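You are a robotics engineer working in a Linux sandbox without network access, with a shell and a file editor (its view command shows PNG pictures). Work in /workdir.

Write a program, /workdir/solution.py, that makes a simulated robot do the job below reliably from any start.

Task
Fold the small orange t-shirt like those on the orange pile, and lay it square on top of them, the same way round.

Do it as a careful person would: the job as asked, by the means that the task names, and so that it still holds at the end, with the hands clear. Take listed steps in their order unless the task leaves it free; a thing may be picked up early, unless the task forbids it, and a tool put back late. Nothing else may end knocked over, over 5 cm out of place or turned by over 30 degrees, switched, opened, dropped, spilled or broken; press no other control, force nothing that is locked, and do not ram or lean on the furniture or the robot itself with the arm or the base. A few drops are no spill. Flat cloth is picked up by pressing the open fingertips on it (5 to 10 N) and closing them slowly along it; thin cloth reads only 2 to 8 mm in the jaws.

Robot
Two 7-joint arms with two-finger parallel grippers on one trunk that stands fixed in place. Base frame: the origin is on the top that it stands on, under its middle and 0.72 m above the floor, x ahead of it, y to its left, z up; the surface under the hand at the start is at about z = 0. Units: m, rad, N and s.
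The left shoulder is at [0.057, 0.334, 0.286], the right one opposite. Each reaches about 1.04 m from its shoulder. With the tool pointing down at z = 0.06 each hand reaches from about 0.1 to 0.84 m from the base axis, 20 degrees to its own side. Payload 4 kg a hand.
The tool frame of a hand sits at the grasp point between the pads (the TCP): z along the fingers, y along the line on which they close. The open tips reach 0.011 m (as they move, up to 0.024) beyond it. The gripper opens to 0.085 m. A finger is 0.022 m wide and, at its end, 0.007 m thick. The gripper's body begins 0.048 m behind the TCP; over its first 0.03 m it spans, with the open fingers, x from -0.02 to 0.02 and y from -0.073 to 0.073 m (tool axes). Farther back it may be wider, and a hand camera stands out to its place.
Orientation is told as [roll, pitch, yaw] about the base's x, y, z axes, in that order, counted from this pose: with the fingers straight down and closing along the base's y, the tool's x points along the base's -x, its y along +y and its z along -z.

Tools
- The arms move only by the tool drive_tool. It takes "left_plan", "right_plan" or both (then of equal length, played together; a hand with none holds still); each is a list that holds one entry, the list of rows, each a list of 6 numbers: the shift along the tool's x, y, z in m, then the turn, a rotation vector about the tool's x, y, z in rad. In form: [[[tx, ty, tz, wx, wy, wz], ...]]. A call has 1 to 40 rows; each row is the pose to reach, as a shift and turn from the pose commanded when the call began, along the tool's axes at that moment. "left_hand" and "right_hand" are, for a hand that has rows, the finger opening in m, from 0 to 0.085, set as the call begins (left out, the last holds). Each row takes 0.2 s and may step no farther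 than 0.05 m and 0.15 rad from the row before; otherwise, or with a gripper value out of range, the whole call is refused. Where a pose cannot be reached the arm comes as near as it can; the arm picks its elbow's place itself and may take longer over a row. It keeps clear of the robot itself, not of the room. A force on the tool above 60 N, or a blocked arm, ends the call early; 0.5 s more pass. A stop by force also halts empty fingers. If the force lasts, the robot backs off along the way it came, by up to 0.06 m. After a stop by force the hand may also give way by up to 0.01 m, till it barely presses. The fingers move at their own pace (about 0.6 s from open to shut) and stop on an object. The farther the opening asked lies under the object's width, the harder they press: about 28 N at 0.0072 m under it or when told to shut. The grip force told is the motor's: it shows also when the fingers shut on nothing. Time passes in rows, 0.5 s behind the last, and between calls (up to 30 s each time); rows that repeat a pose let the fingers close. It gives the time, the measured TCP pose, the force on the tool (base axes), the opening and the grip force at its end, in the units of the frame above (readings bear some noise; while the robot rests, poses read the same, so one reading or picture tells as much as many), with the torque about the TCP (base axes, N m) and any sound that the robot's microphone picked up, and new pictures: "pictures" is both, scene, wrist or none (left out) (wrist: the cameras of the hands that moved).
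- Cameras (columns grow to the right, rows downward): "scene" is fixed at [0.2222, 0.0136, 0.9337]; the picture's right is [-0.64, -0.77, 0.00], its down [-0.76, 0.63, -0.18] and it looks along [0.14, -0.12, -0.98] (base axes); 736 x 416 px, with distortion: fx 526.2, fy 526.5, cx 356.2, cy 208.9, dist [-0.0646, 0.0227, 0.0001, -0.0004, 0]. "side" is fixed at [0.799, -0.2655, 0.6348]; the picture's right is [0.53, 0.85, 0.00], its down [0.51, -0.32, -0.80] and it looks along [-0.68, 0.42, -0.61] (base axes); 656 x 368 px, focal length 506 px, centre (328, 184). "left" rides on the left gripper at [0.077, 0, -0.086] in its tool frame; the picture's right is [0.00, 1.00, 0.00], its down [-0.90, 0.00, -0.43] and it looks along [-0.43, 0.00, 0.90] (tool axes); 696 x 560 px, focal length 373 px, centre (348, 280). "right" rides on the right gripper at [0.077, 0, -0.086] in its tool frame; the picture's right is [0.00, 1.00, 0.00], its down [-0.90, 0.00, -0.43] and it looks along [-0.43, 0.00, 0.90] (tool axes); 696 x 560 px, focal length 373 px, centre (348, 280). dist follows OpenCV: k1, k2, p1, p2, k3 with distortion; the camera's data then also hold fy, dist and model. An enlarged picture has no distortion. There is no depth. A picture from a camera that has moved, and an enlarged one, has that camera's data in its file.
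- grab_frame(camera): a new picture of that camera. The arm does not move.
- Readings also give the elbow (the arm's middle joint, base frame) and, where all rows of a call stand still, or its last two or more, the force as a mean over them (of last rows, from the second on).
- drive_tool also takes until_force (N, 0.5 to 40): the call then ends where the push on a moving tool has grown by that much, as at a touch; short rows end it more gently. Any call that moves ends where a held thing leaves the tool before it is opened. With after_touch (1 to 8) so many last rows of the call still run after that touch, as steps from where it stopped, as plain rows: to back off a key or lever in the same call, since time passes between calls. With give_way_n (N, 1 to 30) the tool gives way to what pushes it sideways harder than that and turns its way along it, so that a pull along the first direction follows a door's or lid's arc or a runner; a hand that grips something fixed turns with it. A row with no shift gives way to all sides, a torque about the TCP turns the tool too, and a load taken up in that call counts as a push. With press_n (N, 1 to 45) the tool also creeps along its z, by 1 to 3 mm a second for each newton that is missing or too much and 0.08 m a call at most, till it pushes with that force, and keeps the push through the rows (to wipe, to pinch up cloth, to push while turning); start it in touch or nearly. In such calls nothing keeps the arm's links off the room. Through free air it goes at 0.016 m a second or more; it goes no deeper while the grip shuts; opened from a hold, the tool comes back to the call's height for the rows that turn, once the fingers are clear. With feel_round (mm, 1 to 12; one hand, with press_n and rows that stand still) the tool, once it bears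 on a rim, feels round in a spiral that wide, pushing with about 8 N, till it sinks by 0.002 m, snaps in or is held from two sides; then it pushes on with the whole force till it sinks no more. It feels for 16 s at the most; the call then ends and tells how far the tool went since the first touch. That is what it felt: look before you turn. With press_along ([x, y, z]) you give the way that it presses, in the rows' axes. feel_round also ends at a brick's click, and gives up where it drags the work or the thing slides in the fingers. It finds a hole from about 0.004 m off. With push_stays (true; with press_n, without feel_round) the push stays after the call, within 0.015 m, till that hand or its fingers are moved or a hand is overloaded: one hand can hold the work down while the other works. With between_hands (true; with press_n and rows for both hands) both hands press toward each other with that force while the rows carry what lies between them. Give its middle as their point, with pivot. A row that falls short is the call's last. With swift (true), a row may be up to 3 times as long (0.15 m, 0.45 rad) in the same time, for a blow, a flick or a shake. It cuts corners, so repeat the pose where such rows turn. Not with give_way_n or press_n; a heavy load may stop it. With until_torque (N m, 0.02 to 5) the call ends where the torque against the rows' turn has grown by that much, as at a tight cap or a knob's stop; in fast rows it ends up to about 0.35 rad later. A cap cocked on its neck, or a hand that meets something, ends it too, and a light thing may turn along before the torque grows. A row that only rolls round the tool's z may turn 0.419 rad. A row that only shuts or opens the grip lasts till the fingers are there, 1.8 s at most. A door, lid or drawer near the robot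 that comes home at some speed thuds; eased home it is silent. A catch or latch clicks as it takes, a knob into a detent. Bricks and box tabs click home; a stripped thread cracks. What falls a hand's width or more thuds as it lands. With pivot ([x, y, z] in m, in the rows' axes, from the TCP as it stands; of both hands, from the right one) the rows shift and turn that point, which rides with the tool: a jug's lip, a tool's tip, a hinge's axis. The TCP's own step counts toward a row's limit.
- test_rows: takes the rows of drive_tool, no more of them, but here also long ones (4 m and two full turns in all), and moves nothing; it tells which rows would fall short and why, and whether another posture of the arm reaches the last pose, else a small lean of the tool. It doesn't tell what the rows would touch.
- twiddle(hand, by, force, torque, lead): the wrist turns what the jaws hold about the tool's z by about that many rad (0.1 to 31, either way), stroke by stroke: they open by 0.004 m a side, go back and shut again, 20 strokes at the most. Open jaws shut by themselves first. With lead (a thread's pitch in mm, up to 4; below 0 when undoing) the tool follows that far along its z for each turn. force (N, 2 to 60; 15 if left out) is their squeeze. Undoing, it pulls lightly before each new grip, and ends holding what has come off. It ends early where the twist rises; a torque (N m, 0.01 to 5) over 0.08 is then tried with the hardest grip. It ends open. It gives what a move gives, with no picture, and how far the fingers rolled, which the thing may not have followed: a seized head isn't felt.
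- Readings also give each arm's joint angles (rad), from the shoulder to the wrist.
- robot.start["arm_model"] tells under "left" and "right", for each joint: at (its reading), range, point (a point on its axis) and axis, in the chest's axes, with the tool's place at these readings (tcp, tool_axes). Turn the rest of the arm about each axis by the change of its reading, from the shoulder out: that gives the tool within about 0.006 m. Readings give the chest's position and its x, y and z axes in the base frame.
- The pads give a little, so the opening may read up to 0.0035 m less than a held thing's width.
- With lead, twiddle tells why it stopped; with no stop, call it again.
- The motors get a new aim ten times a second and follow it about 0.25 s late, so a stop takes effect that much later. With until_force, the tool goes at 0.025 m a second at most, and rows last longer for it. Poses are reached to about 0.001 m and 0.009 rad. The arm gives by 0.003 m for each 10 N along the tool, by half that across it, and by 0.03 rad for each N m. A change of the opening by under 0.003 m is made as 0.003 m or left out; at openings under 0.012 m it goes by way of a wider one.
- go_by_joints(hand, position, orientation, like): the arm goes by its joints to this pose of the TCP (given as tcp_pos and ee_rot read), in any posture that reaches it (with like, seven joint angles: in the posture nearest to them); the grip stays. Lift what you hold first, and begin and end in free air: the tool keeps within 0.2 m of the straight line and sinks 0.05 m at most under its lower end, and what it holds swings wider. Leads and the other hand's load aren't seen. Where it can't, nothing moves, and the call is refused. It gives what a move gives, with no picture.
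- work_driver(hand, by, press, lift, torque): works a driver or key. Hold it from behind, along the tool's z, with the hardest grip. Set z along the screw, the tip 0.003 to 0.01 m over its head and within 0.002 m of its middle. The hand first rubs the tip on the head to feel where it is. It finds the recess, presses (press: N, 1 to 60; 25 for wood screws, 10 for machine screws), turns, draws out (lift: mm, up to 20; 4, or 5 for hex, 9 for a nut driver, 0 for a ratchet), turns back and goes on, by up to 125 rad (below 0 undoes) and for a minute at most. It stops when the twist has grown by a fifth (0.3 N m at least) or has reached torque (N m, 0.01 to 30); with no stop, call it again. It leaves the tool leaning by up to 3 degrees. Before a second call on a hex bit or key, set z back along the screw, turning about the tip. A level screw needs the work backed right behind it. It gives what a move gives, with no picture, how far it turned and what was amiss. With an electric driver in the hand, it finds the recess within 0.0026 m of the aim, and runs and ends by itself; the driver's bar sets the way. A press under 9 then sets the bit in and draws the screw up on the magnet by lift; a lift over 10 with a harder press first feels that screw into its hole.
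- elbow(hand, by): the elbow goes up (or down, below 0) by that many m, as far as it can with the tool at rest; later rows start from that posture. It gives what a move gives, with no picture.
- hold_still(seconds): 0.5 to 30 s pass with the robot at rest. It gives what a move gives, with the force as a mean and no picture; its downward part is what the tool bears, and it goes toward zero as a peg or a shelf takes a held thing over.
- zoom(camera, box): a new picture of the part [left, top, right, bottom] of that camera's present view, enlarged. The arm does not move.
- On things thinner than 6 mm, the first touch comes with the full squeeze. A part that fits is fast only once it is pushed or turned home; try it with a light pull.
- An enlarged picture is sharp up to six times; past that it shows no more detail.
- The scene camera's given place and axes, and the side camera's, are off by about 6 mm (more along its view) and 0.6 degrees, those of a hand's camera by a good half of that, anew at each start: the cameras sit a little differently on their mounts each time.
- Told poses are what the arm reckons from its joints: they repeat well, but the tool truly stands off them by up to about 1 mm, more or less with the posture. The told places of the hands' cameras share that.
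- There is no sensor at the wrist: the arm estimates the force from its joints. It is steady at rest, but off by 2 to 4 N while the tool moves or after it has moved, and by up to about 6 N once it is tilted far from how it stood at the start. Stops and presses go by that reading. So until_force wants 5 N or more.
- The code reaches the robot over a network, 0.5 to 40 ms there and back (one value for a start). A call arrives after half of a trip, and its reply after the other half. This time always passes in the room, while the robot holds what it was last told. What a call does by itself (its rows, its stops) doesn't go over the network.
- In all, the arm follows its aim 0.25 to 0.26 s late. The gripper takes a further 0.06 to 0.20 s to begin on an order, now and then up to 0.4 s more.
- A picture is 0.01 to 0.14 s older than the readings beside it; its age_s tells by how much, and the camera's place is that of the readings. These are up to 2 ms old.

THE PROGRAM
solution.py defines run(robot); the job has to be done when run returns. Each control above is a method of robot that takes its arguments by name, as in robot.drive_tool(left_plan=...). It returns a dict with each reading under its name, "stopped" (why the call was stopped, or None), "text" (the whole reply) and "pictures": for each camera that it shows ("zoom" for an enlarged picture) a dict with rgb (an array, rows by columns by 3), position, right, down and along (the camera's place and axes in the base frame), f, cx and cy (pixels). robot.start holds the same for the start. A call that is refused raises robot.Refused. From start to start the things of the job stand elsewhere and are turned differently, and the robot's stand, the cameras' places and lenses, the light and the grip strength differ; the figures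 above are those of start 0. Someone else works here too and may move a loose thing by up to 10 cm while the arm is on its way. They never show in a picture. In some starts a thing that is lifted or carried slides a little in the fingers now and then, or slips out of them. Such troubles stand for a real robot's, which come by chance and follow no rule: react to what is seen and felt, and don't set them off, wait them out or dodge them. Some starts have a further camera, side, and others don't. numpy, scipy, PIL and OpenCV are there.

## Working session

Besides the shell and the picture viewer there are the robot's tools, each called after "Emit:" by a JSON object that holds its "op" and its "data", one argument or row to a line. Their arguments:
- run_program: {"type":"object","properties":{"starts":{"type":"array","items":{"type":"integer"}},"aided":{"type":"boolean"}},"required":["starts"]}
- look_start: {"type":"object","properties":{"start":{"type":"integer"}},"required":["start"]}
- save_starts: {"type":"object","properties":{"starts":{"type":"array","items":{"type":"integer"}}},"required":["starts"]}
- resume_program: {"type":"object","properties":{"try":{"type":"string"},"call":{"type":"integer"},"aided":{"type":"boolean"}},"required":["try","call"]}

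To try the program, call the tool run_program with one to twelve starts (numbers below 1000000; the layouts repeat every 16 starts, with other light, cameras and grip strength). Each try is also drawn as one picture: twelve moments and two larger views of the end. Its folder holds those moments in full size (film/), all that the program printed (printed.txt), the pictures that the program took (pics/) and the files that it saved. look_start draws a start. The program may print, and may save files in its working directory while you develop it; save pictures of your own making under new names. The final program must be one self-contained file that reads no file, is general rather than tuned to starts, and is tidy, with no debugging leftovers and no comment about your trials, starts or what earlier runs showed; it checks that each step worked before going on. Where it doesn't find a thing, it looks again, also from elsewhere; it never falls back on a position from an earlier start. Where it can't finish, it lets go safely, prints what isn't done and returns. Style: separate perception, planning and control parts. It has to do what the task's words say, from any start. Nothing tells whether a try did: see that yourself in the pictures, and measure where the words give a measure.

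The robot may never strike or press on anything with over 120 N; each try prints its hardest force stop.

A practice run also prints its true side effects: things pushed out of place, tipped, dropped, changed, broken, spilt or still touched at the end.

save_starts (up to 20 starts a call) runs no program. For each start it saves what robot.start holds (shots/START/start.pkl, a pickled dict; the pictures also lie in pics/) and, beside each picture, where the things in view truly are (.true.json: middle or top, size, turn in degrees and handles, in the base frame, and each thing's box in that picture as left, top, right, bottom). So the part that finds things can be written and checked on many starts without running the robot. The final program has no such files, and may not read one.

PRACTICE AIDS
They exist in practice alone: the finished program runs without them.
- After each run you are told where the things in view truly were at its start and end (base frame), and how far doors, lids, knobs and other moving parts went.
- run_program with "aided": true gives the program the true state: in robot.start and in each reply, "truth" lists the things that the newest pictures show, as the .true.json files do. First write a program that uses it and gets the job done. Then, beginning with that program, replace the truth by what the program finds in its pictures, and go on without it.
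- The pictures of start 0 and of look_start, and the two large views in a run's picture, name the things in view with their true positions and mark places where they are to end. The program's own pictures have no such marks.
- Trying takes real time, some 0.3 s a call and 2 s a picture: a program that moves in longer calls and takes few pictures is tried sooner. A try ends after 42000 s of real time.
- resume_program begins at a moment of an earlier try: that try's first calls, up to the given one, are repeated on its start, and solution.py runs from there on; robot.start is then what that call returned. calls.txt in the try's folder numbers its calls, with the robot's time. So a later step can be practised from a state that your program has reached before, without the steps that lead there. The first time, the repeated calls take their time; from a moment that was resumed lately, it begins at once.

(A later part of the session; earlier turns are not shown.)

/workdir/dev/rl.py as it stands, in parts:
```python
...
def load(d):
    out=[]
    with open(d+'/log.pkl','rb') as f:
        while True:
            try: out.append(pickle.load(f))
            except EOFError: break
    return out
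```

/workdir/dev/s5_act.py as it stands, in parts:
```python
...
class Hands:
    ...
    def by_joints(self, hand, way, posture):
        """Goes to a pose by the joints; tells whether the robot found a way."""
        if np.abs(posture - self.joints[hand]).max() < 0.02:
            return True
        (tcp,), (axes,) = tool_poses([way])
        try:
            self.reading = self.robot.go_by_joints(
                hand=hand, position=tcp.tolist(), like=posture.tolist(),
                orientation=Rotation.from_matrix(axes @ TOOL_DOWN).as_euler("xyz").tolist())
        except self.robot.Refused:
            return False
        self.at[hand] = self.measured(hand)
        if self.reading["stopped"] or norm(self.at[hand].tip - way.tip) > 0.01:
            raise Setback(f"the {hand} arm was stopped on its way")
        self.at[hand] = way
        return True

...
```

Emit:
{"op": "run_program", "data": {
  "starts": [2000,2002,2003,2005,2006,2007,2008,2010,2011,2012,2013,2015],
  "aided": false
}}

```text
start 2000: the program ran to its end; ended at 479 s after 142 calls; force stops 0; side effects: none; picture: runs/023_start2000/film.png
truly, at the start (base frame, m): small orange t-shirt middle [0.353, -0.044, 0.026], its own corners (two of the hem, then the upper outer ends) [[0.336, -0.036, 0.001], [0.363, -0.097, 0.001], [0.38, -0.135, 0.005], [0.297, 0.038, 0.001]], the middle of its top edge [0.338, -0.158, 0.001], 24% lying open; folded orange t-shirt middle [0.465, 0.335, 0.031], turned 102.0 degrees; folded orange t-shirt middle [0.454, 0.323, 0.01], turned 99.0 degrees; grey returns basket middle [0.435, -0.4, 0.025], turned 90.0 degrees; clothes brush middle [0.265, 0.4, 0.015], turned 96.0 degrees
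truly, at the end (base frame, m): small orange t-shirt middle [0.476, 0.335, 0.055], its own corners (two of the hem, then the upper outer ends) [[0.423, 0.292, 0.052], [0.389, 0.348, 0.048], [0.44, 0.362, 0.052], [0.445, 0.264, 0.06]], the middle of its top edge [0.354, 0.306, 0.043], 29% lying open; grey returns basket middle [0.435, -0.4, 0.025], turned 90.0 degrees; folded orange t-shirt middle [0.465, 0.335, 0.031], turned 102.0 degrees; folded orange t-shirt middle [0.454, 0.323, 0.01], turned 99.0 degrees
lay it out
lay it out
lay it out
lay it out
lay it out
lay it out
lay it out
fold a side in
fold a side in
fold the hem up
lay it on the pile
on the pile: print off by -1 and -5 mm, larger by 7 mm, overhang 5 mm, sticking out 7 mm, turned 1 degrees
done: the shirt lies folded and square on the pile

start 2002: the program ran to its end; ended at 438 s after 129 calls; force stops 0; side effects: none; picture: runs/023_start2002/film.png
truly, at the start (base frame, m): small orange t-shirt middle [0.257, 0.065, 0.026], its own corners (two of the hem, then the upper outer ends) [[0.238, 0.066, 0.001], [0.288, 0.022, 0.001], [0.32, -0.006, 0.005], [0.171, 0.115, 0.001]], the middle of its top edge [0.293, -0.044, 0.001], 24% lying open; folded orange t-shirt middle [0.425, 0.42, 0.031], turned 93.0 degrees; grey returns basket middle [0.385, -0.3, 0.025], turned 90.0 degrees; folded orange t-shirt middle [0.415, 0.414, 0.01], turned 90.0 degrees
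truly, at the end (base frame, m): small orange t-shirt middle [0.434, 0.419, 0.055], its own corners (two of the hem, then the upper outer ends) [[0.353, 0.399, 0.05], [0.351, 0.471, 0.049], [0.414, 0.475, 0.059], [0.417, 0.397, 0.054]], the middle of its top edge [0.311, 0.413, 0.042], 28% lying open; folded orange t-shirt middle [0.425, 0.42, 0.031], turned 93.0 degrees; grey returns basket middle [0.385, -0.3, 0.025], turned 90.0 degrees; folded orange t-shirt middle [0.415, 0.414, 0.01], turned 90.0 degrees
lay it out
lay it out
lay it out
lay it out
lay it out
fold a side in
fold a side in
fold the hem up
lay it on the pile
on the pile: print off by 6 and -4 mm, larger by 3 mm, overhang 2 mm, sticking out 8 mm, turned 1 degrees
done: the shirt lies folded and square on the pile

start 2003: the program ran to its end; ended at 1268 s after 333 calls; force stops 0; side effects: none; picture: runs/023_start2003/film.png
truly, at the start (base frame, m): small orange t-shirt middle [0.343, -0.013, 0.026], its own corners (two of the hem, then the upper outer ends) [[0.324, -0.014, 0.001], [0.379, -0.052, 0.001], [0.414, -0.075, 0.005], [0.251, 0.026, 0.001]], the middle of its top edge [0.391, -0.117, 0.001], 24% lying open; folded orange t-shirt middle [0.46, 0.379, 0.031], turned 84.0 degrees; folded orange t-shirt middle [0.45, 0.382, 0.01], turned 81.0 degrees; grey returns basket middle [0.435, -0.4, 0.025], turned 90.0 degrees; clothes brush middle [0.265, 0.4, 0.015], turned 96.0 degrees
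truly, at the end (base frame, m): small orange t-shirt middle [0.474, 0.376, 0.056], its own corners (two of the hem, then the upper outer ends) [[0.397, 0.346, 0.05], [0.378, 0.434, 0.043], [0.434, 0.435, 0.052], [0.432, 0.321, 0.053]], the middle of its top edge [0.354, 0.378, 0.043], 29% lying open; grey returns basket middle [0.435, -0.4, 0.025], turned 90.0 degrees; folded orange t-shirt middle [0.46, 0.379, 0.031], turned 84.0 degrees; folded orange t-shirt middle [0.45, 0.382, 0.01], turned 81.0 degrees; clothes brush middle [0.265, 0.4, 0.015], turned 96.0 degrees
lay it out
lay it out
lay it out
lay it out
lay it out
lay it out
lay it out
lay it out
lay it out
lay it out
lay it out
fold a side in
fold a side in
fold the hem up
lay it on the pile
on the pile: print off by -15 and -7 mm, larger by 26 mm, overhang 25 mm, sticking out 8 mm, turned 1 degrees
take it off the pile
lay it out
lay it out
lay it out
lay it out
lay it out
lay it out
fold a side in
fold a side in
fold the hem up
lay it on the pile
on the pile: print off by -5 and 5 mm, larger by 15 mm, overhang 10 mm, sticking out 9 mm, turned 4 degrees
done: the shirt lies folded and square on the pile

start 2005: the program ran to its end; ended at 685 s after 192 calls; force stops 0; side effects: none; picture: runs/023_start2005/film.png
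truly, at the start (base frame, m): small orange t-shirt middle [0.078, -0.176, 0.026], its own corners (two of the hem, then the upper outer ends) [[0.096, -0.173, 0.001], [0.039, -0.139, 0.001], [0.002, -0.118, 0.005], [0.171, -0.209, 0.001]], the middle of its top edge [0.022, -0.075, 0.001], 24% lying open; clothes brush middle [0.449, -0.4, 0.015], turned -39.0 degrees; folded orange t-shirt middle [0.221, -0.466, 0.031], turned -47.0 degrees; folded orange t-shirt middle [0.227, -0.458, 0.01], turned -50.0 degrees; leaflet middle [0.83, -0.726, 0.153], turned -45.0 degrees
truly, at the end (base frame, m): small orange t-shirt middle [0.205, -0.47, 0.055], its own corners (two of the hem, then the upper outer ends) [[0.236, -0.377, 0.053], [0.306, -0.419, 0.048], [0.257, -0.445, 0.056], [0.205, -0.405, 0.051]], the middle of its top edge [0.291, -0.401, 0.045], 28% lying open; folded orange t-shirt middle [0.221, -0.466, 0.031], turned -47.0 degrees; folded orange t-shirt middle [0.227, -0.458, 0.01], turned -50.0 degrees
lay it out
lay it out
lay it out
lay it out
lay it out
lay it out
lay it out
lay it out
lay it out
lay it out
fold a side in
fold a side in
fold the hem up
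lay it on the pile
on the pile: print off by -0 and 15 mm, larger by 10 mm, overhang 16 mm, sticking out 10 mm, turned 4 degrees
done: the shirt lies folded and square on the pile

start 2006: the program ran to its end; ended at 355 s after 100 calls; force stops 0; side effects: none; picture: runs/023_start2006/film.png
truly, at the start (base frame, m): small orange t-shirt middle [0.286, 0.016, 0.026], its own corners (two of the hem, then the upper outer ends) [[0.267, 0.02, 0.001], [0.309, -0.032, 0.001], [0.336, -0.065, 0.005], [0.21, 0.08, 0.001]], the middle of its top edge [0.302, -0.098, 0.001], 24% lying open; folded orange t-shirt middle [0.425, 0.356, 0.031], turned 100.0 degrees; folded orange t-shirt middle [0.414, 0.344, 0.01], turned 97.0 degrees; grey returns basket middle [0.385, -0.35, 0.025], turned 90.0 degrees; clothes brush middle [0.215, 0.45, 0.015], turned 96.0 degrees
truly, at the end (base frame, m): small orange t-shirt middle [0.437, 0.363, 0.055], its own corners (two of the hem, then the upper outer ends) [[0.371, 0.282, 0.05], [0.358, 0.39, 0.051], [0.391, 0.368, 0.048], [0.377, 0.383, 0.06]], the middle of its top edge [0.318, 0.352, 0.043], 30% lying open; grey returns basket middle [0.385, -0.35, 0.025], turned 90.0 degrees; folded orange t-shirt middle [0.425, 0.356, 0.031], turned 100.0 degrees; folded orange t-shirt middle [0.414, 0.344, 0.01], turned 97.0 degrees
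lay it out
lay it out
lay it out
lay it out
fold a side in
fold a side in
fold the hem up
lay it on the pile
on the pile: print off by -11 and -5 mm, larger by 15 mm, overhang 12 mm, sticking out 6 mm, turned 0 degrees
done: the shirt lies folded and square on the pile

start 2007: the program ran to its end; ended at 378 s after 106 calls; force stops 0; side effects: none; picture: runs/023_start2007/film.png
truly, at the start (base frame, m): small orange t-shirt middle [0.333, -0.018, 0.026], its own corners (two of the hem, then the upper outer ends) [[0.318, -0.006, 0.001], [0.331, -0.072, 0.001], [0.339, -0.113, 0.005], [0.295, 0.073, 0.001]], the middle of its top edge [0.294, -0.127, 0.001], 24% lying open; folded orange t-shirt middle [0.473, 0.35, 0.031], turned 90.0 degrees; folded orange t-shirt middle [0.463, 0.347, 0.01], turned 87.0 degrees; grey returns basket middle [0.435, -0.4, 0.025], turned 90.0 degrees; clothes brush middle [0.265, 0.4, 0.015], turned 96.0 degrees
truly, at the end (base frame, m): small orange t-shirt middle [0.469, 0.35, 0.055], its own corners (two of the hem, then the upper outer ends) [[0.395, 0.316, 0.049], [0.377, 0.393, 0.046], [0.44, 0.317, 0.056], [0.427, 0.388, 0.06]], the middle of its top edge [0.353, 0.352, 0.029], 27% lying open; grey returns basket middle [0.435, -0.4, 0.025], turned 90.0 degrees; folded orange t-shirt middle [0.474, 0.35, 0.031], turned 90.0 degrees; folded orange t-shirt middle [0.463, 0.347, 0.01], turned 87.0 degrees
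lay it out
lay it out
lay it out
lay it out
fold a side in
fold a side in
fold the hem up
lay it on the pile
on the pile: print off by -1 and -15 mm, larger by 4 mm, overhang 10 mm, sticking out 4 mm, turned 1 degrees
done: the shirt lies folded and square on the pile

start 2008: the program ran to its end; ended at 446 s after 129 calls; force stops 0; side effects: none; picture: runs/023_start2008/film.png
truly, at the start (base frame, m): small orange t-shirt middle [0.41, 0.103, 0.026], its own corners (two of the hem, then the upper outer ends) [[0.392, 0.105, 0.001], [0.438, 0.057, 0.001], [0.467, 0.027, 0.005], [0.329, 0.16, 0.001]], the middle of its top edge [0.436, -0.009, 0.001], 24% lying open; folded orange t-shirt middle [0.459, 0.359, 0.031], turned 82.0 degrees; grey returns basket middle [0.435, -0.3, 0.025], turned 90.0 degrees; folded orange t-shirt middle [0.449, 0.363, 0.01], turned 80.0 degrees; clothes brush middle [0.265, 0.5, 0.015], turned 96.0 degrees
truly, at the end (base frame, m): small orange t-shirt middle [0.461, 0.357, 0.054], its own corners (two of the hem, then the upper outer ends) [[0.382, 0.303, 0.049], [0.4, 0.399, 0.052], [0.412, 0.369, 0.053], [0.41, 0.343, 0.053]], the middle of its top edge [0.34, 0.378, 0.031], 32% lying open; folded orange t-shirt middle [0.459, 0.359, 0.031], turned 82.0 degrees; folded orange t-shirt middle [0.449, 0.363, 0.01], turned 80.0 degrees; grey returns basket middle [0.435, -0.3, 0.025], turned 90.0 degrees
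lay it out
lay it out
lay it out
lay it out
lay it out
lay it out
fold a side in
fold a side in
fold the hem up
lay it on the pile
on the pile: print off by -4 and -14 mm, larger by 25 mm, overhang 15 mm, sticking out 10 mm, turned 1 degrees
done: the shirt lies folded and square on the pile

start 2010: the program ran to its end; ended at 1474 s after 417 calls; force stops 0; side effects: none; picture: runs/023_start2010/film.png
truly, at the start (base frame, m): small orange t-shirt middle [0.359, -0.073, 0.026], its own corners (two of the hem, then the upper outer ends) [[0.341, -0.07, 0.001], [0.384, -0.121, 0.001], [0.411, -0.153, 0.005], [0.282, -0.012, 0.001]], the middle of its top edge [0.379, -0.187, 0.001], 24% lying open; grey returns basket middle [0.435, -0.4, 0.025], turned 90.0 degrees; folded orange t-shirt middle [0.47, 0.328, 0.031], turned 94.0 degrees; folded orange t-shirt middle [0.458, 0.322, 0.01], turned 91.0 degrees
truly, at the end (base frame, m): small orange t-shirt middle [0.473, 0.328, 0.055], its own corners (two of the hem, then the upper outer ends) [[0.399, 0.304, 0.045], [0.412, 0.355, 0.055], [0.43, 0.298, 0.073], [0.436, 0.288, 0.051]], the middle of its top edge [0.349, 0.318, 0.032], 29% lying open; clothes brush middle [0.265, 0.4, 0.015], turned 96.0 degrees; folded orange t-shirt middle [0.47, 0.328, 0.031], turned 94.0 degrees; folded orange t-shirt middle [0.458, 0.322, 0.01], turned 91.0 degrees
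lay it out
lay it out
lay it out
lay it out
fold a side in
fold a side in
setback: the pinch caught too little cloth
fold a side in
fold the hem up
lay it on the pile
on the pile: print off by 9 and -22 mm, larger by 39 mm, overhang 27 mm, sticking out 14 mm, turned 1 degrees
take it off the pile
lay it out
lay it out
lay it out
lay it out
fold a side in
fold a side in
fold the hem up
lay it on the pile
on the pile: print off by 7 and 6 mm, larger by 38 mm, overhang 27 mm, sticking out 10 mm, turned 0 degrees
take it off the pile
lay it out
lay it out
lay it out
fold a side in
fold a side in
setback: the pinch caught too little cloth
fold a side in
lay it out
lay it out
lay it out
lay it out
lay it out
lay it out
fold a side in
fold a side in
fold the hem up
lay it on the pile
on the pile: print off by 2 and -7 mm, larger by 9 mm, overhang 5 mm, sticking out 5 mm, turned 0 degrees
done: the shirt lies folded and square on the pile

start 2011: the program ran to its end; ended at 724 s after 198 calls; force stops 0; side effects: none; picture: runs/023_start2011/film.png
truly, at the start (base frame, m): small orange t-shirt middle [0.356, 0.048, 0.026], its own corners (two of the hem, then the upper outer ends) [[0.34, 0.058, 0.001], [0.362, -0.005, 0.001], [0.377, -0.045, 0.005], [0.305, 0.133, 0.001]], the middle of its top edge [0.334, -0.065, 0.001], 24% lying open; folded orange t-shirt middle [0.465, 0.289, 0.031], turned 73.0 degrees; folded orange t-shirt middle [0.455, 0.288, 0.01], turned 71.0 degrees; grey returns basket middle [0.435, -0.4, 0.025], turned 90.0 degrees; clothes brush middle [0.265, 0.4, 0.015], turned 96.0 degrees
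truly, at the end (base frame, m): small orange t-shirt middle [0.472, 0.286, 0.055], its own corners (two of the hem, then the upper outer ends) [[0.376, 0.284, 0.054], [0.403, 0.349, 0.049], [0.464, 0.33, 0.051], [0.411, 0.255, 0.053]], the middle of its top edge [0.362, 0.324, 0.043], 28% lying open; grey returns basket middle [0.438, -0.401, 0.025], turned 89.0 degrees; folded orange t-shirt middle [0.465, 0.289, 0.031], turned 73.0 degrees; folded orange t-shirt middle [0.455, 0.288, 0.01], turned 71.0 degrees
lay it out
lay it out
lay it out
lay it out
lay it out
lay it out
lay it out
lay it out
lay it out
lay it out
lay it out
setback: the pinch caught too little cloth
lay it out
fold a side in
fold a side in
fold the hem up
lay it on the pile
on the pile: print off by 4 and 4 mm, larger by 7 mm, overhang 4 mm, sticking out 6 mm, turned 0 degrees
done: the shirt lies folded and square on the pile

start 2012: the program ran to its end; ended at 387 s after 109 calls; force stops 0; side effects: none; picture: runs/023_start2012/film.png
truly, at the start (base frame, m): small orange t-shirt middle [0.315, 0.042, 0.026], its own corners (two of the hem, then the upper outer ends) [[0.298, 0.05, 0.001], [0.327, -0.011, 0.001], [0.345, -0.049, 0.005], [0.256, 0.121, 0.001]], the middle of its top edge [0.305, -0.073, 0.001], 24% lying open; folded orange t-shirt middle [0.462, 0.391, 0.031], turned 108.0 degrees; folded orange t-shirt middle [0.453, 0.381, 0.01], turned 105.0 degrees; grey returns basket middle [0.435, -0.4, 0.025], turned 90.0 degrees; clothes brush middle [0.265, 0.4, 0.015], turned 96.0 degrees
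truly, at the end (base frame, m): small orange t-shirt middle [0.474, 0.391, 0.054], its own corners (two of the hem, then the upper outer ends) [[0.413, 0.34, 0.054], [0.382, 0.386, 0.045], [0.443, 0.327, 0.052], [0.44, 0.367, 0.052]], the middle of its top edge [0.355, 0.365, 0.043], 29% lying open; grey returns basket middle [0.435, -0.4, 0.025], turned 90.0 degrees; folded orange t-shirt middle [0.463, 0.391, 0.031], turned 108.0 degrees; folded orange t-shirt middle [0.453, 0.381, 0.01], turned 105.0 degrees; clothes brush middle [0.265, 0.4, 0.015], turned 96.0 degrees
lay it out
lay it out
lay it out
lay it out
fold a side in
fold a side in
fold the hem up
lay it on the pile
on the pile: print off by -8 and 3 mm, larger by 22 mm, overhang 12 mm, sticking out 5 mm, turned 1 degrees
done: the shirt lies folded and square on the pile

start 2013: the program ran to its end; ended at 415 s after 115 calls; force stops 0; side effects: none; picture: runs/023_start2013/film.png
truly, at the start (base frame, m): small orange t-shirt middle [0.347, -0.033, 0.026], its own corners (two of the hem, then the upper outer ends) [[0.329, -0.028, 0.001], [0.366, -0.084, 0.001], [0.389, -0.118, 0.005], [0.277, 0.037, 0.001]], the middle of its top edge [0.353, -0.148, 0.001], 24% lying open; grey returns basket middle [0.435, -0.4, 0.025], turned 90.0 degrees; folded orange t-shirt middle [0.47, 0.376, 0.031], turned 84.0 degrees; folded orange t-shirt middle [0.46, 0.379, 0.01], turned 81.0 degrees; clothes brush middle [0.265, 0.4, 0.015], turned 96.0 degrees
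truly, at the end (base frame, m): small orange t-shirt middle [0.479, 0.37, 0.055], its own corners (two of the hem, then the upper outer ends) [[0.41, 0.346, 0.054], [0.394, 0.441, 0.045], [0.44, 0.327, 0.056], [0.443, 0.398, 0.051]], the middle of its top edge [0.355, 0.383, 0.043], 30% lying open; grey returns basket middle [0.435, -0.4, 0.025], turned 90.0 degrees; folded orange t-shirt middle [0.47, 0.376, 0.031], turned 84.0 degrees; folded orange t-shirt middle [0.46, 0.379, 0.01], turned 81.0 degrees; clothes brush middle [0.265, 0.4, 0.015], turned 96.0 degrees
lay it out
lay it out
lay it out
lay it out
fold a side in
fold a side in
fold the hem up
lay it on the pile
on the pile: print off by -2 and -0 mm, larger by 11 mm, overhang 8 mm, sticking out 7 mm, turned 2 degrees
done: the shirt lies folded and square on the pile

start 2015: the program ran to its end; ended at 439 s after 134 calls; force stops 0; side effects: none; picture: runs/023_start2015/film.png
truly, at the start (base frame, m): small orange t-shirt middle [0.189, 0.106, 0.026], its own corners (two of the hem, then the upper outer ends) [[0.17, 0.11, 0.001], [0.212, 0.057, 0.001], [0.238, 0.025, 0.005], [0.114, 0.171, 0.001]], the middle of its top edge [0.204, -0.008, 0.001], 24% lying open; folded orange t-shirt middle [0.304, 0.544, 0.031], turned 92.0 degrees; folded orange t-shirt middle [0.294, 0.539, 0.01], turned 89.0 degrees; grey returns basket middle [0.285, -0.25, 0.025], turned 90.0 degrees
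truly, at the end (base frame, m): small orange t-shirt middle [0.32, 0.556, 0.055], its own corners (two of the hem, then the upper outer ends) [[0.262, 0.507, 0.047], [0.261, 0.654, 0.011], [0.252, 0.59, 0.043], [0.271, 0.569, 0.046]], the middle of its top edge [0.202, 0.536, 0.044], 31% lying open; folded orange t-shirt middle [0.304, 0.544, 0.031], turned 92.0 degrees; folded orange t-shirt middle [0.294, 0.539, 0.01], turned 89.0 degrees; grey returns basket middle [0.285, -0.25, 0.025], turned 90.0 degrees; clothes brush middle [0.115, 0.55, 0.015], turned 96.0 degrees
lay it out
lay it out
setback: the cloth slipped from the fingers
lay it out
lay it out
lay it out
fold a side in
fold a side in
fold the hem up
lay it on the pile
on the pile: print off by -8 and -5 mm, larger by 13 mm, overhang 17 mm, sticking out 5 mm, turned 0 degrees
done: the shirt lies folded and square on the pile
```

```bash
cd /workdir; cmp solution.py dev/old/b023/solution.py && echo same; ls runs/023_start2015 runs/023_start2015/film; ls runs/023_start2015/pics | tail -8; cat dev/t36.py; tail -20 runs/023_start2015/calls.txt
```

```text
same
runs/023_start2015:
calls.txt
film
film.png
pics
printed.txt
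solution.py

runs/023_start2015/film:
00_0s.png
01_23s.png
02_50s.png
03_68s.png
04_85s.png
05_113s.png
06_160s.png
07_225s.png
08_266s.png
09_314s.png
10_374s.png
11_439s.png
156_left.json
156_left.png
156_right.json
156_right.png
165_left.json
165_left.png
167_left.json
167_left.png
"""t36.py batch starts...: strip, packet and result on the pile (first transfer)"""
from show import *
def pile_tile(p,before,label,res=.0011,z=.045):
    B=Frame(*before['box'][:2]); w,l=before['box'][2:4]
    return frame_tile(p,Frame(B.place([0,l/2]),B.angle),label,res,z,[[-w/2,-l/2],[w/2,-l/2],[w/2,l/2],[-w/2,l/2]])
def frame_tile(p,F,label,res=.0011,z=.004,poly=None,size=(.33,.33),dots=()):
    q=unpic(p); H,W=int(size[0]/res),int(size[1]/res); g=np.stack(np.meshgrid(-(np.arange(W)-W/2)*res,(np.arange(H)-H/2)*res),-1)
    u,v=proj(q,at_height(F.place(g),z)); im=cv2.remap(np.ascontiguousarray(q['rgb'][...,::-1]),u.astype('f4'),v.astype('f4'),cv2.INTER_LINEAR)
    px=lambda P:(np.asarray(P)*[-1,1]/res+[W/2,H/2]).astype('i4')
    if poly is not None: cv2.polylines(im,[px(poly)],True,(255,255,0),1)
    for d in dots: cv2.circle(im,tuple(px(F.local(d)).tolist()),3,(0,255,0),-1)
    cv2.putText(im,label,(4,16),0,0.55,(0,0,0),3); cv2.putText(im,label,(4,16),0,0.55,(255,255,255),1); return im
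def transfers(d):
    S,L=steps(d); P=[e for e in L if e['kind']=='pile']
    for k,s in enumerate(S):
        if s.get('name')==TRANSFER and 'calls' in s:
            n0=s['calls'][0]['n']; before=[e for e in P if e['n']<n0 and e['box']][-1]; after=[e for e in P if n0<e['n']<=s['calls'][-1]['n']]
            yield k,s,S,before,(after[0] if after else None),[p for e in s['calls'] if after and e['n']<=after[0]['n'] for c,p in e['pics'].items() if c in HANDS]
if __name__=='__main__':
  ims=[]
  for n in sys.argv[2:]:
    for k,s,S,before,after,pics in transfers(f'../runs/{sys.argv[1]}_start{n}'):
        if not pics: continue
        b=Box(Shape(s['outline']),s['angle']); w=' '.join('%.1f'%(1000*c['r'][h+'_width']) for c in s['calls'] if c['args'].get('left_hand')==0.0 for h in HANDS)
        ims.append(frame_tile(s['pics'][-1],Frame(b.middle,b.frame.angle),f"{n}.{k} {b.width:.3f}x{b.length:.3f}",dots=[r[0,:2] for r in s['routes'].values()]))
        ims.append(pile_tile(pics[-2],before,f"{n} w {w}"))
  grid(ims,6,'/workdir/m.png')
112 384.8 s drive_tool
113 387.8 s drive_tool
114 388.6 s drive_tool
115 392.7 s go_by_joints
116 393.5 s drive_tool
117 395.5 s drive_tool
118 397.0 s drive_tool
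119 404.8 s go_by_joints
120 407.6 s go_by_joints
121 409.0 s drive_tool
122 411.0 s drive_tool
123 411.9 s drive_tool
124 418.2 s drive_tool
125 421.5 s drive_tool
126 425.2 s drive_tool
127 429.6 s go_by_joints
128 433.9 s go_by_joints
129 435.0 s drive_tool
130 437.0 s drive_tool
131 438.5 s drive_tool
```

View /workdir/runs/023_start2015/film.png

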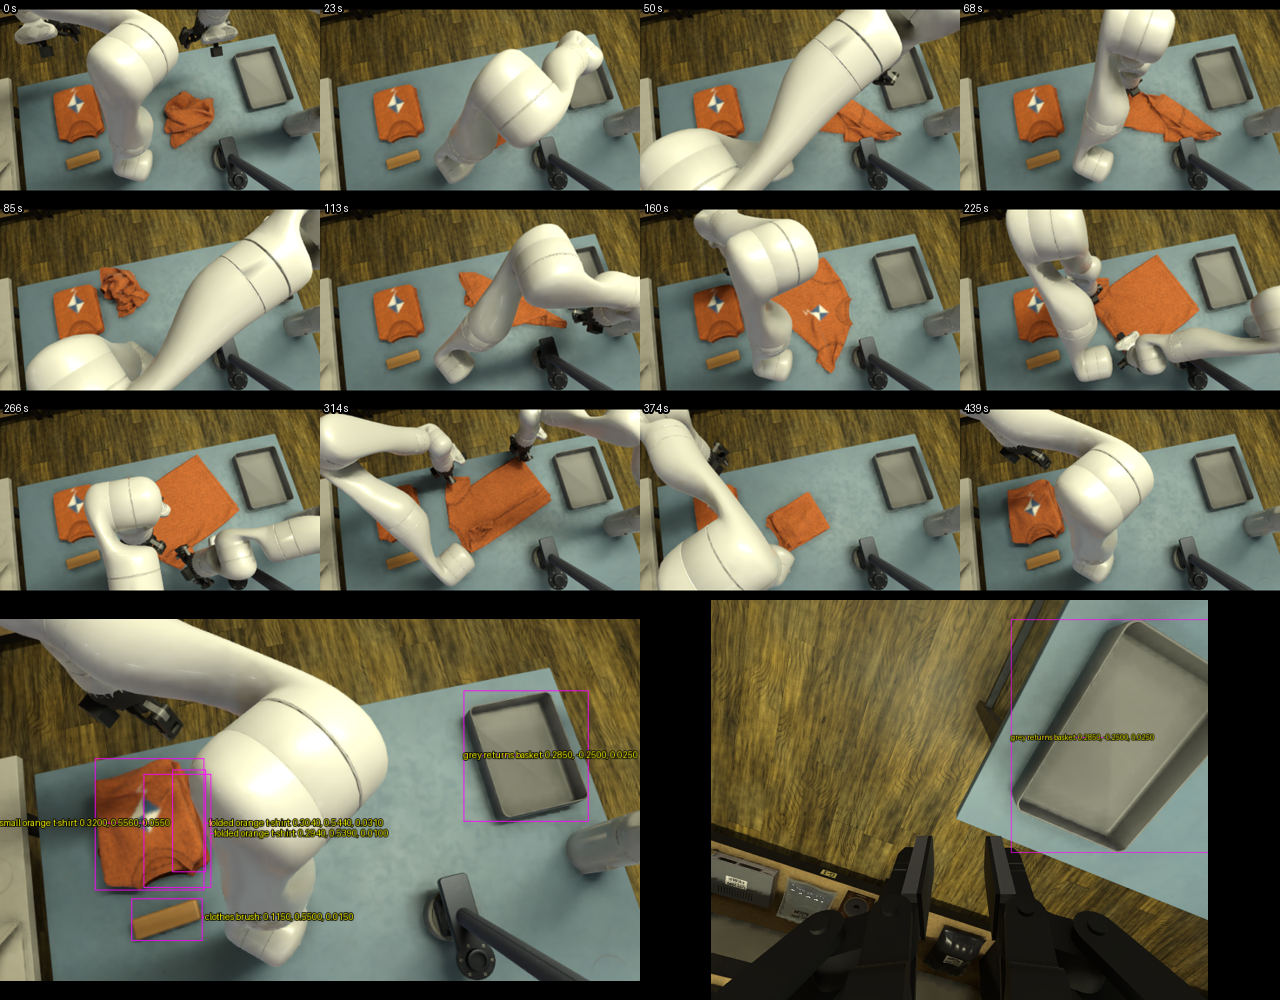

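```bash
cd /workdir/dev; export OMP_NUM_THREADS=1 OPENBLAS_NUM_THREADS=1
cat > t97.py <<'E'
"""last wrist pictures of batch 023, seen from above, with the true outline of the pile's top shirt"""
import json,glob,cv2,numpy as np
T={2000:(.465,.335,102,.476,.335),2002:(.425,.42,93,.434,.419),2003:(.46,.379,84,.474,.376),2005:(.221,-.466,-47,.205,-.47),
2006:(.425,.356,100,.437,.363),2007:(.474,.35,90,.469,.35),2008:(.459,.359,82,.461,.357),2010:(.47,.328,94,.473,.328),
2011:(.465,.289,73,.472,.286),2012:(.463,.391,108,.474,.391),2013:(.47,.376,84,.479,.37),2015:(.304,.544,92,.32,.556)}
res=.00085; N=int(.34/res); tiles=[]
for n,(x,y,a,sx,sy) in T.items():
    f=sorted(glob.glob(f'../runs/023_start{n}/pics/*.png'))[-2]; j=json.load(open(f[:-4]+'.json')); im=cv2.imread(f)
    a=np.radians(a); ex=np.array([np.cos(a),np.sin(a)]); ey=np.array([-np.sin(a),np.cos(a)])
    u,v=np.meshgrid((np.arange(N)-N/2)*res,(np.arange(N)-N/2)*res)
    P=np.array([x,y])+u[...,None]*ex-v[...,None]*ey
    P=np.dstack([P,np.full(u.shape,.05)])-j['position']
    X,Y,Z=(P@np.array(j[k]) for k in('right','down','along'))
    t=cv2.remap(im,(j['cx']+j['f']*X/Z).astype('f4'),(j['cy']+j['f']*Y/Z).astype('f4'),cv2.INTER_LINEAR)
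    for m,c in((0,(255,255,0)),(.025,(0,255,0))):
        w,l=(.189/2+m)/res,(.229/2+m)/res; cv2.rectangle(t,(int(N/2-w),int(N/2-l)),(int(N/2+w),int(N/2+l)),c,1)
    d=np.array([sx-x,sy-y]); s=f"{n} mid {1000*d@ex:.0f},{1000*d@ey:.0f} mm"
    cv2.putText(t,s,(4,16),0,.55,(0,0,0),3); cv2.putText(t,s,(4,16),0,.55,(255,255,255),1); tiles.append(t); print(s,f)
cv2.imwrite('/workdir/m.png',np.vstack([np.hstack(tiles[i:i+4]) for i in(0,4,8)]))
E
python t97.py
```

```text
2000 mid -2,-11 mm ../runs/023_start2000/pics/174_left.png
2002 mid -1,-9 mm ../runs/023_start2002/pics/158_left.png
2003 mid -2,-14 mm ../runs/023_start2003/pics/384_left.png
2005 mid -8,-14 mm ../runs/023_start2005/pics/233_right.png
2006 mid 5,-13 mm ../runs/023_start2006/pics/128_left.png
2007 mid -0,5 mm ../runs/023_start2007/pics/135_left.png
2008 mid -2,-2 mm ../runs/023_start2008/pics/160_left.png
2010 mid -0,-3 mm ../runs/023_start2010/pics/470_right.png
2011 mid -1,-8 mm ../runs/023_start2011/pics/237_left.png
2012 mid -3,-10 mm ../runs/023_start2012/pics/140_left.png
2013 mid -5,-10 mm ../runs/023_start2013/pics/144_left.png
2015 mid 11,-16 mm ../runs/023_start2015/pics/165_left.png
```

View /workdir/m.png

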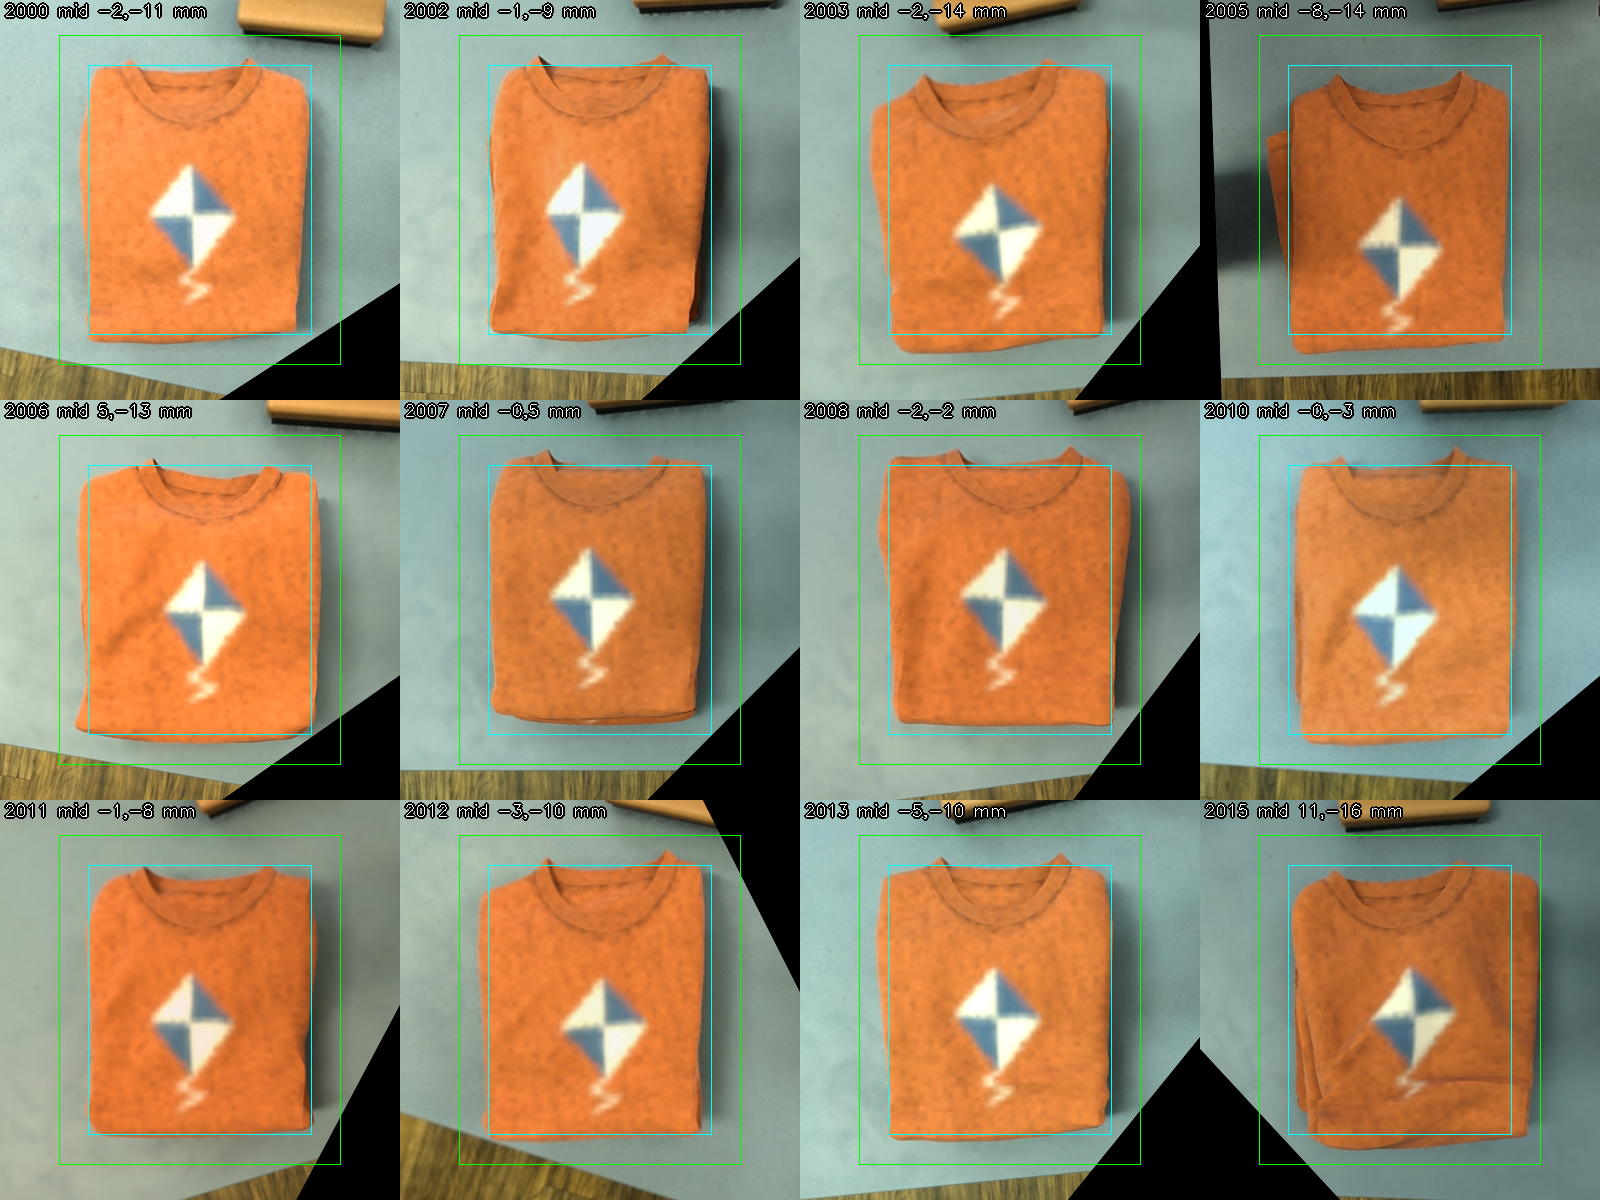

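```bash
cd /workdir/dev; export OMP_NUM_THREADS=1 OPENBLAS_NUM_THREADS=1
ls ../runs/023_start2015/pics/*.png | tail -8;  ls ../runs/023_start2005/pics/*.png | tail -8
cat > t98.py <<'E'
import json,glob,cv2,numpy as np,sys
T={2005:(.221,-.466,-47),2015:(.304,.544,92)}
res=.00065; N=int(.33/res); tiles=[]
for n,(x,y,a0) in T.items():
  fs=sorted(glob.glob(f'../runs/023_start{n}/pics/*.png'))
  for f in fs[-2:]+[fs[-5]]:
    j=json.load(open(f[:-4]+'.json')); im=cv2.imread(f)
    a=np.radians(a0); ex=np.array([np.cos(a),np.sin(a)]); ey=np.array([-np.sin(a),np.cos(a)])
    u,v=np.meshgrid((np.arange(N)-N/2)*res,(np.arange(N)-N/2)*res)
    P=np.array([x,y])+u[...,None]*ex-v[...,None]*ey
    P=np.dstack([P,np.full(u.shape,.05 if f in fs[-2:] else .035)])-j['position']
    X,Y,Z=(P@np.array(j[k]) for k in('right','down','along'))
    t=cv2.remap(im,(j['cx']+j['f']*X/Z).astype('f4'),(j['cy']+j['f']*Y/Z).astype('f4'),cv2.INTER_CUBIC)
    for m,c in((0,(255,255,0)),(.025,(0,255,0))):
        w,l=(.189/2+m)/res,(.229/2+m)/res; cv2.rectangle(t,(int(N/2-w),int(N/2-l)),(int(N/2+w),int(N/2+l)),c,1)
    d=np.array(j['position'])[:2]-[x,y]; s=f"{n} {f[-13:-4]} eye {d@ex:.2f},{d@ey:.2f},{j['position'][2]:.2f}"
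    cv2.putText(t,s,(4,16),0,.55,(0,0,0),3); cv2.putText(t,s,(4,16),0,.55,(255,255,255),1); tiles.append(t)
cv2.imwrite('/workdir/m.png',np.vstack([np.hstack(tiles[i:i+3]) for i in(0,3)]))
E
python t98.py
```

```text
../runs/023_start2015/pics/140_left.png
../runs/023_start2015/pics/148_left.png
../runs/023_start2015/pics/150_left.png
../runs/023_start2015/pics/153_left.png
../runs/023_start2015/pics/156_left.png
../runs/023_start2015/pics/156_right.png
../runs/023_start2015/pics/165_left.png
../runs/023_start2015/pics/167_left.png
../runs/023_start2005/pics/209_right.png
../runs/023_start2005/pics/217_right.png
../runs/023_start2005/pics/219_right.png
../runs/023_start2005/pics/221_right.png
../runs/023_start2005/pics/225_left.png
../runs/023_start2005/pics/225_right.png
../runs/023_start2005/pics/233_right.png
../runs/023_start2005/pics/235_right.png
```

View /workdir/m.png

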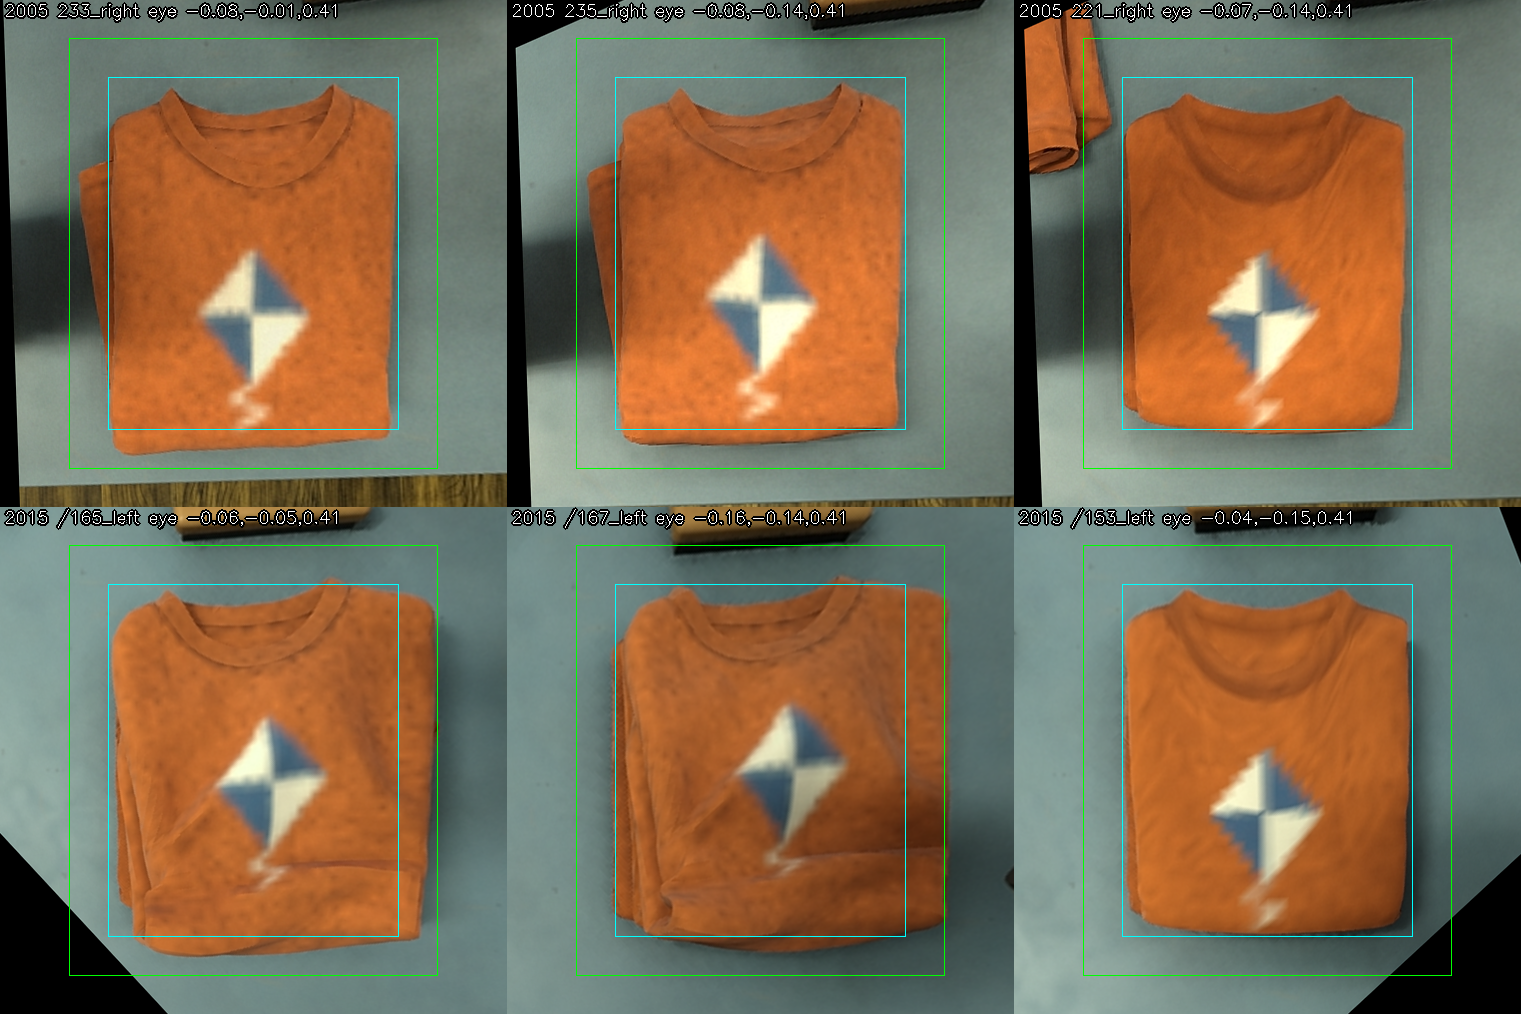

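```bash
cd /workdir
ls runs/023_start2015/pics/*.png | tail -18 | xargs -n1 basename | tr '\n' ' '; echo; ls runs/023_start2005/pics/*.png | tail -18 | xargs -n1 basename | tr '\n' ' '
cd dev; cat > t99.py <<'E'
import sys,glob,cv2,numpy as np
ims=[]
for a in sys.argv[1:]:
    n,ks=a.split(':'); fs=sorted(glob.glob(f'../runs/023_start{n}/pics/*.png'))
    for k in ks.split(','):
        f=fs[int(k)]; im=cv2.resize(cv2.imread(f),(400,322),interpolation=cv2.INTER_AREA); s=f"{n} {f.split('/')[-1][:-4]}"
        cv2.putText(im,s,(4,16),0,.55,(0,0,0),3); cv2.putText(im,s,(4,16),0,.55,(255,255,255),1); ims.append(im)
while len(ims)%4: ims.append(ims[0]*0)
cv2.imwrite('/workdir/m.png',np.vstack([np.hstack(ims[i:i+4]) for i in range(0,len(ims),4)]))
E
python t99.py 2015:-16,-13,-10,-9,-7,-4,-3,-2 2005:-16,-13,-10,-9,-7,-4,-3,-2
```

```text
108_left.png 111_left.png 113_left.png 116_left.png 116_right.png 124_left.png 127_left.png 130_left.png 130_right.png 138_left.png 140_left.png 148_left.png 150_left.png 153_left.png 156_left.png 156_right.png 165_left.png 167_left.png 
176_right.png 181_left.png 181_right.png 188_left.png 192_right.png 195_left.png 195_right.png 204_right.png 206_right.png 209_left.png 209_right.png 217_right.png 219_right.png 221_right.png 225_left.png 225_right.png 233_right.png 235_right.png 
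```

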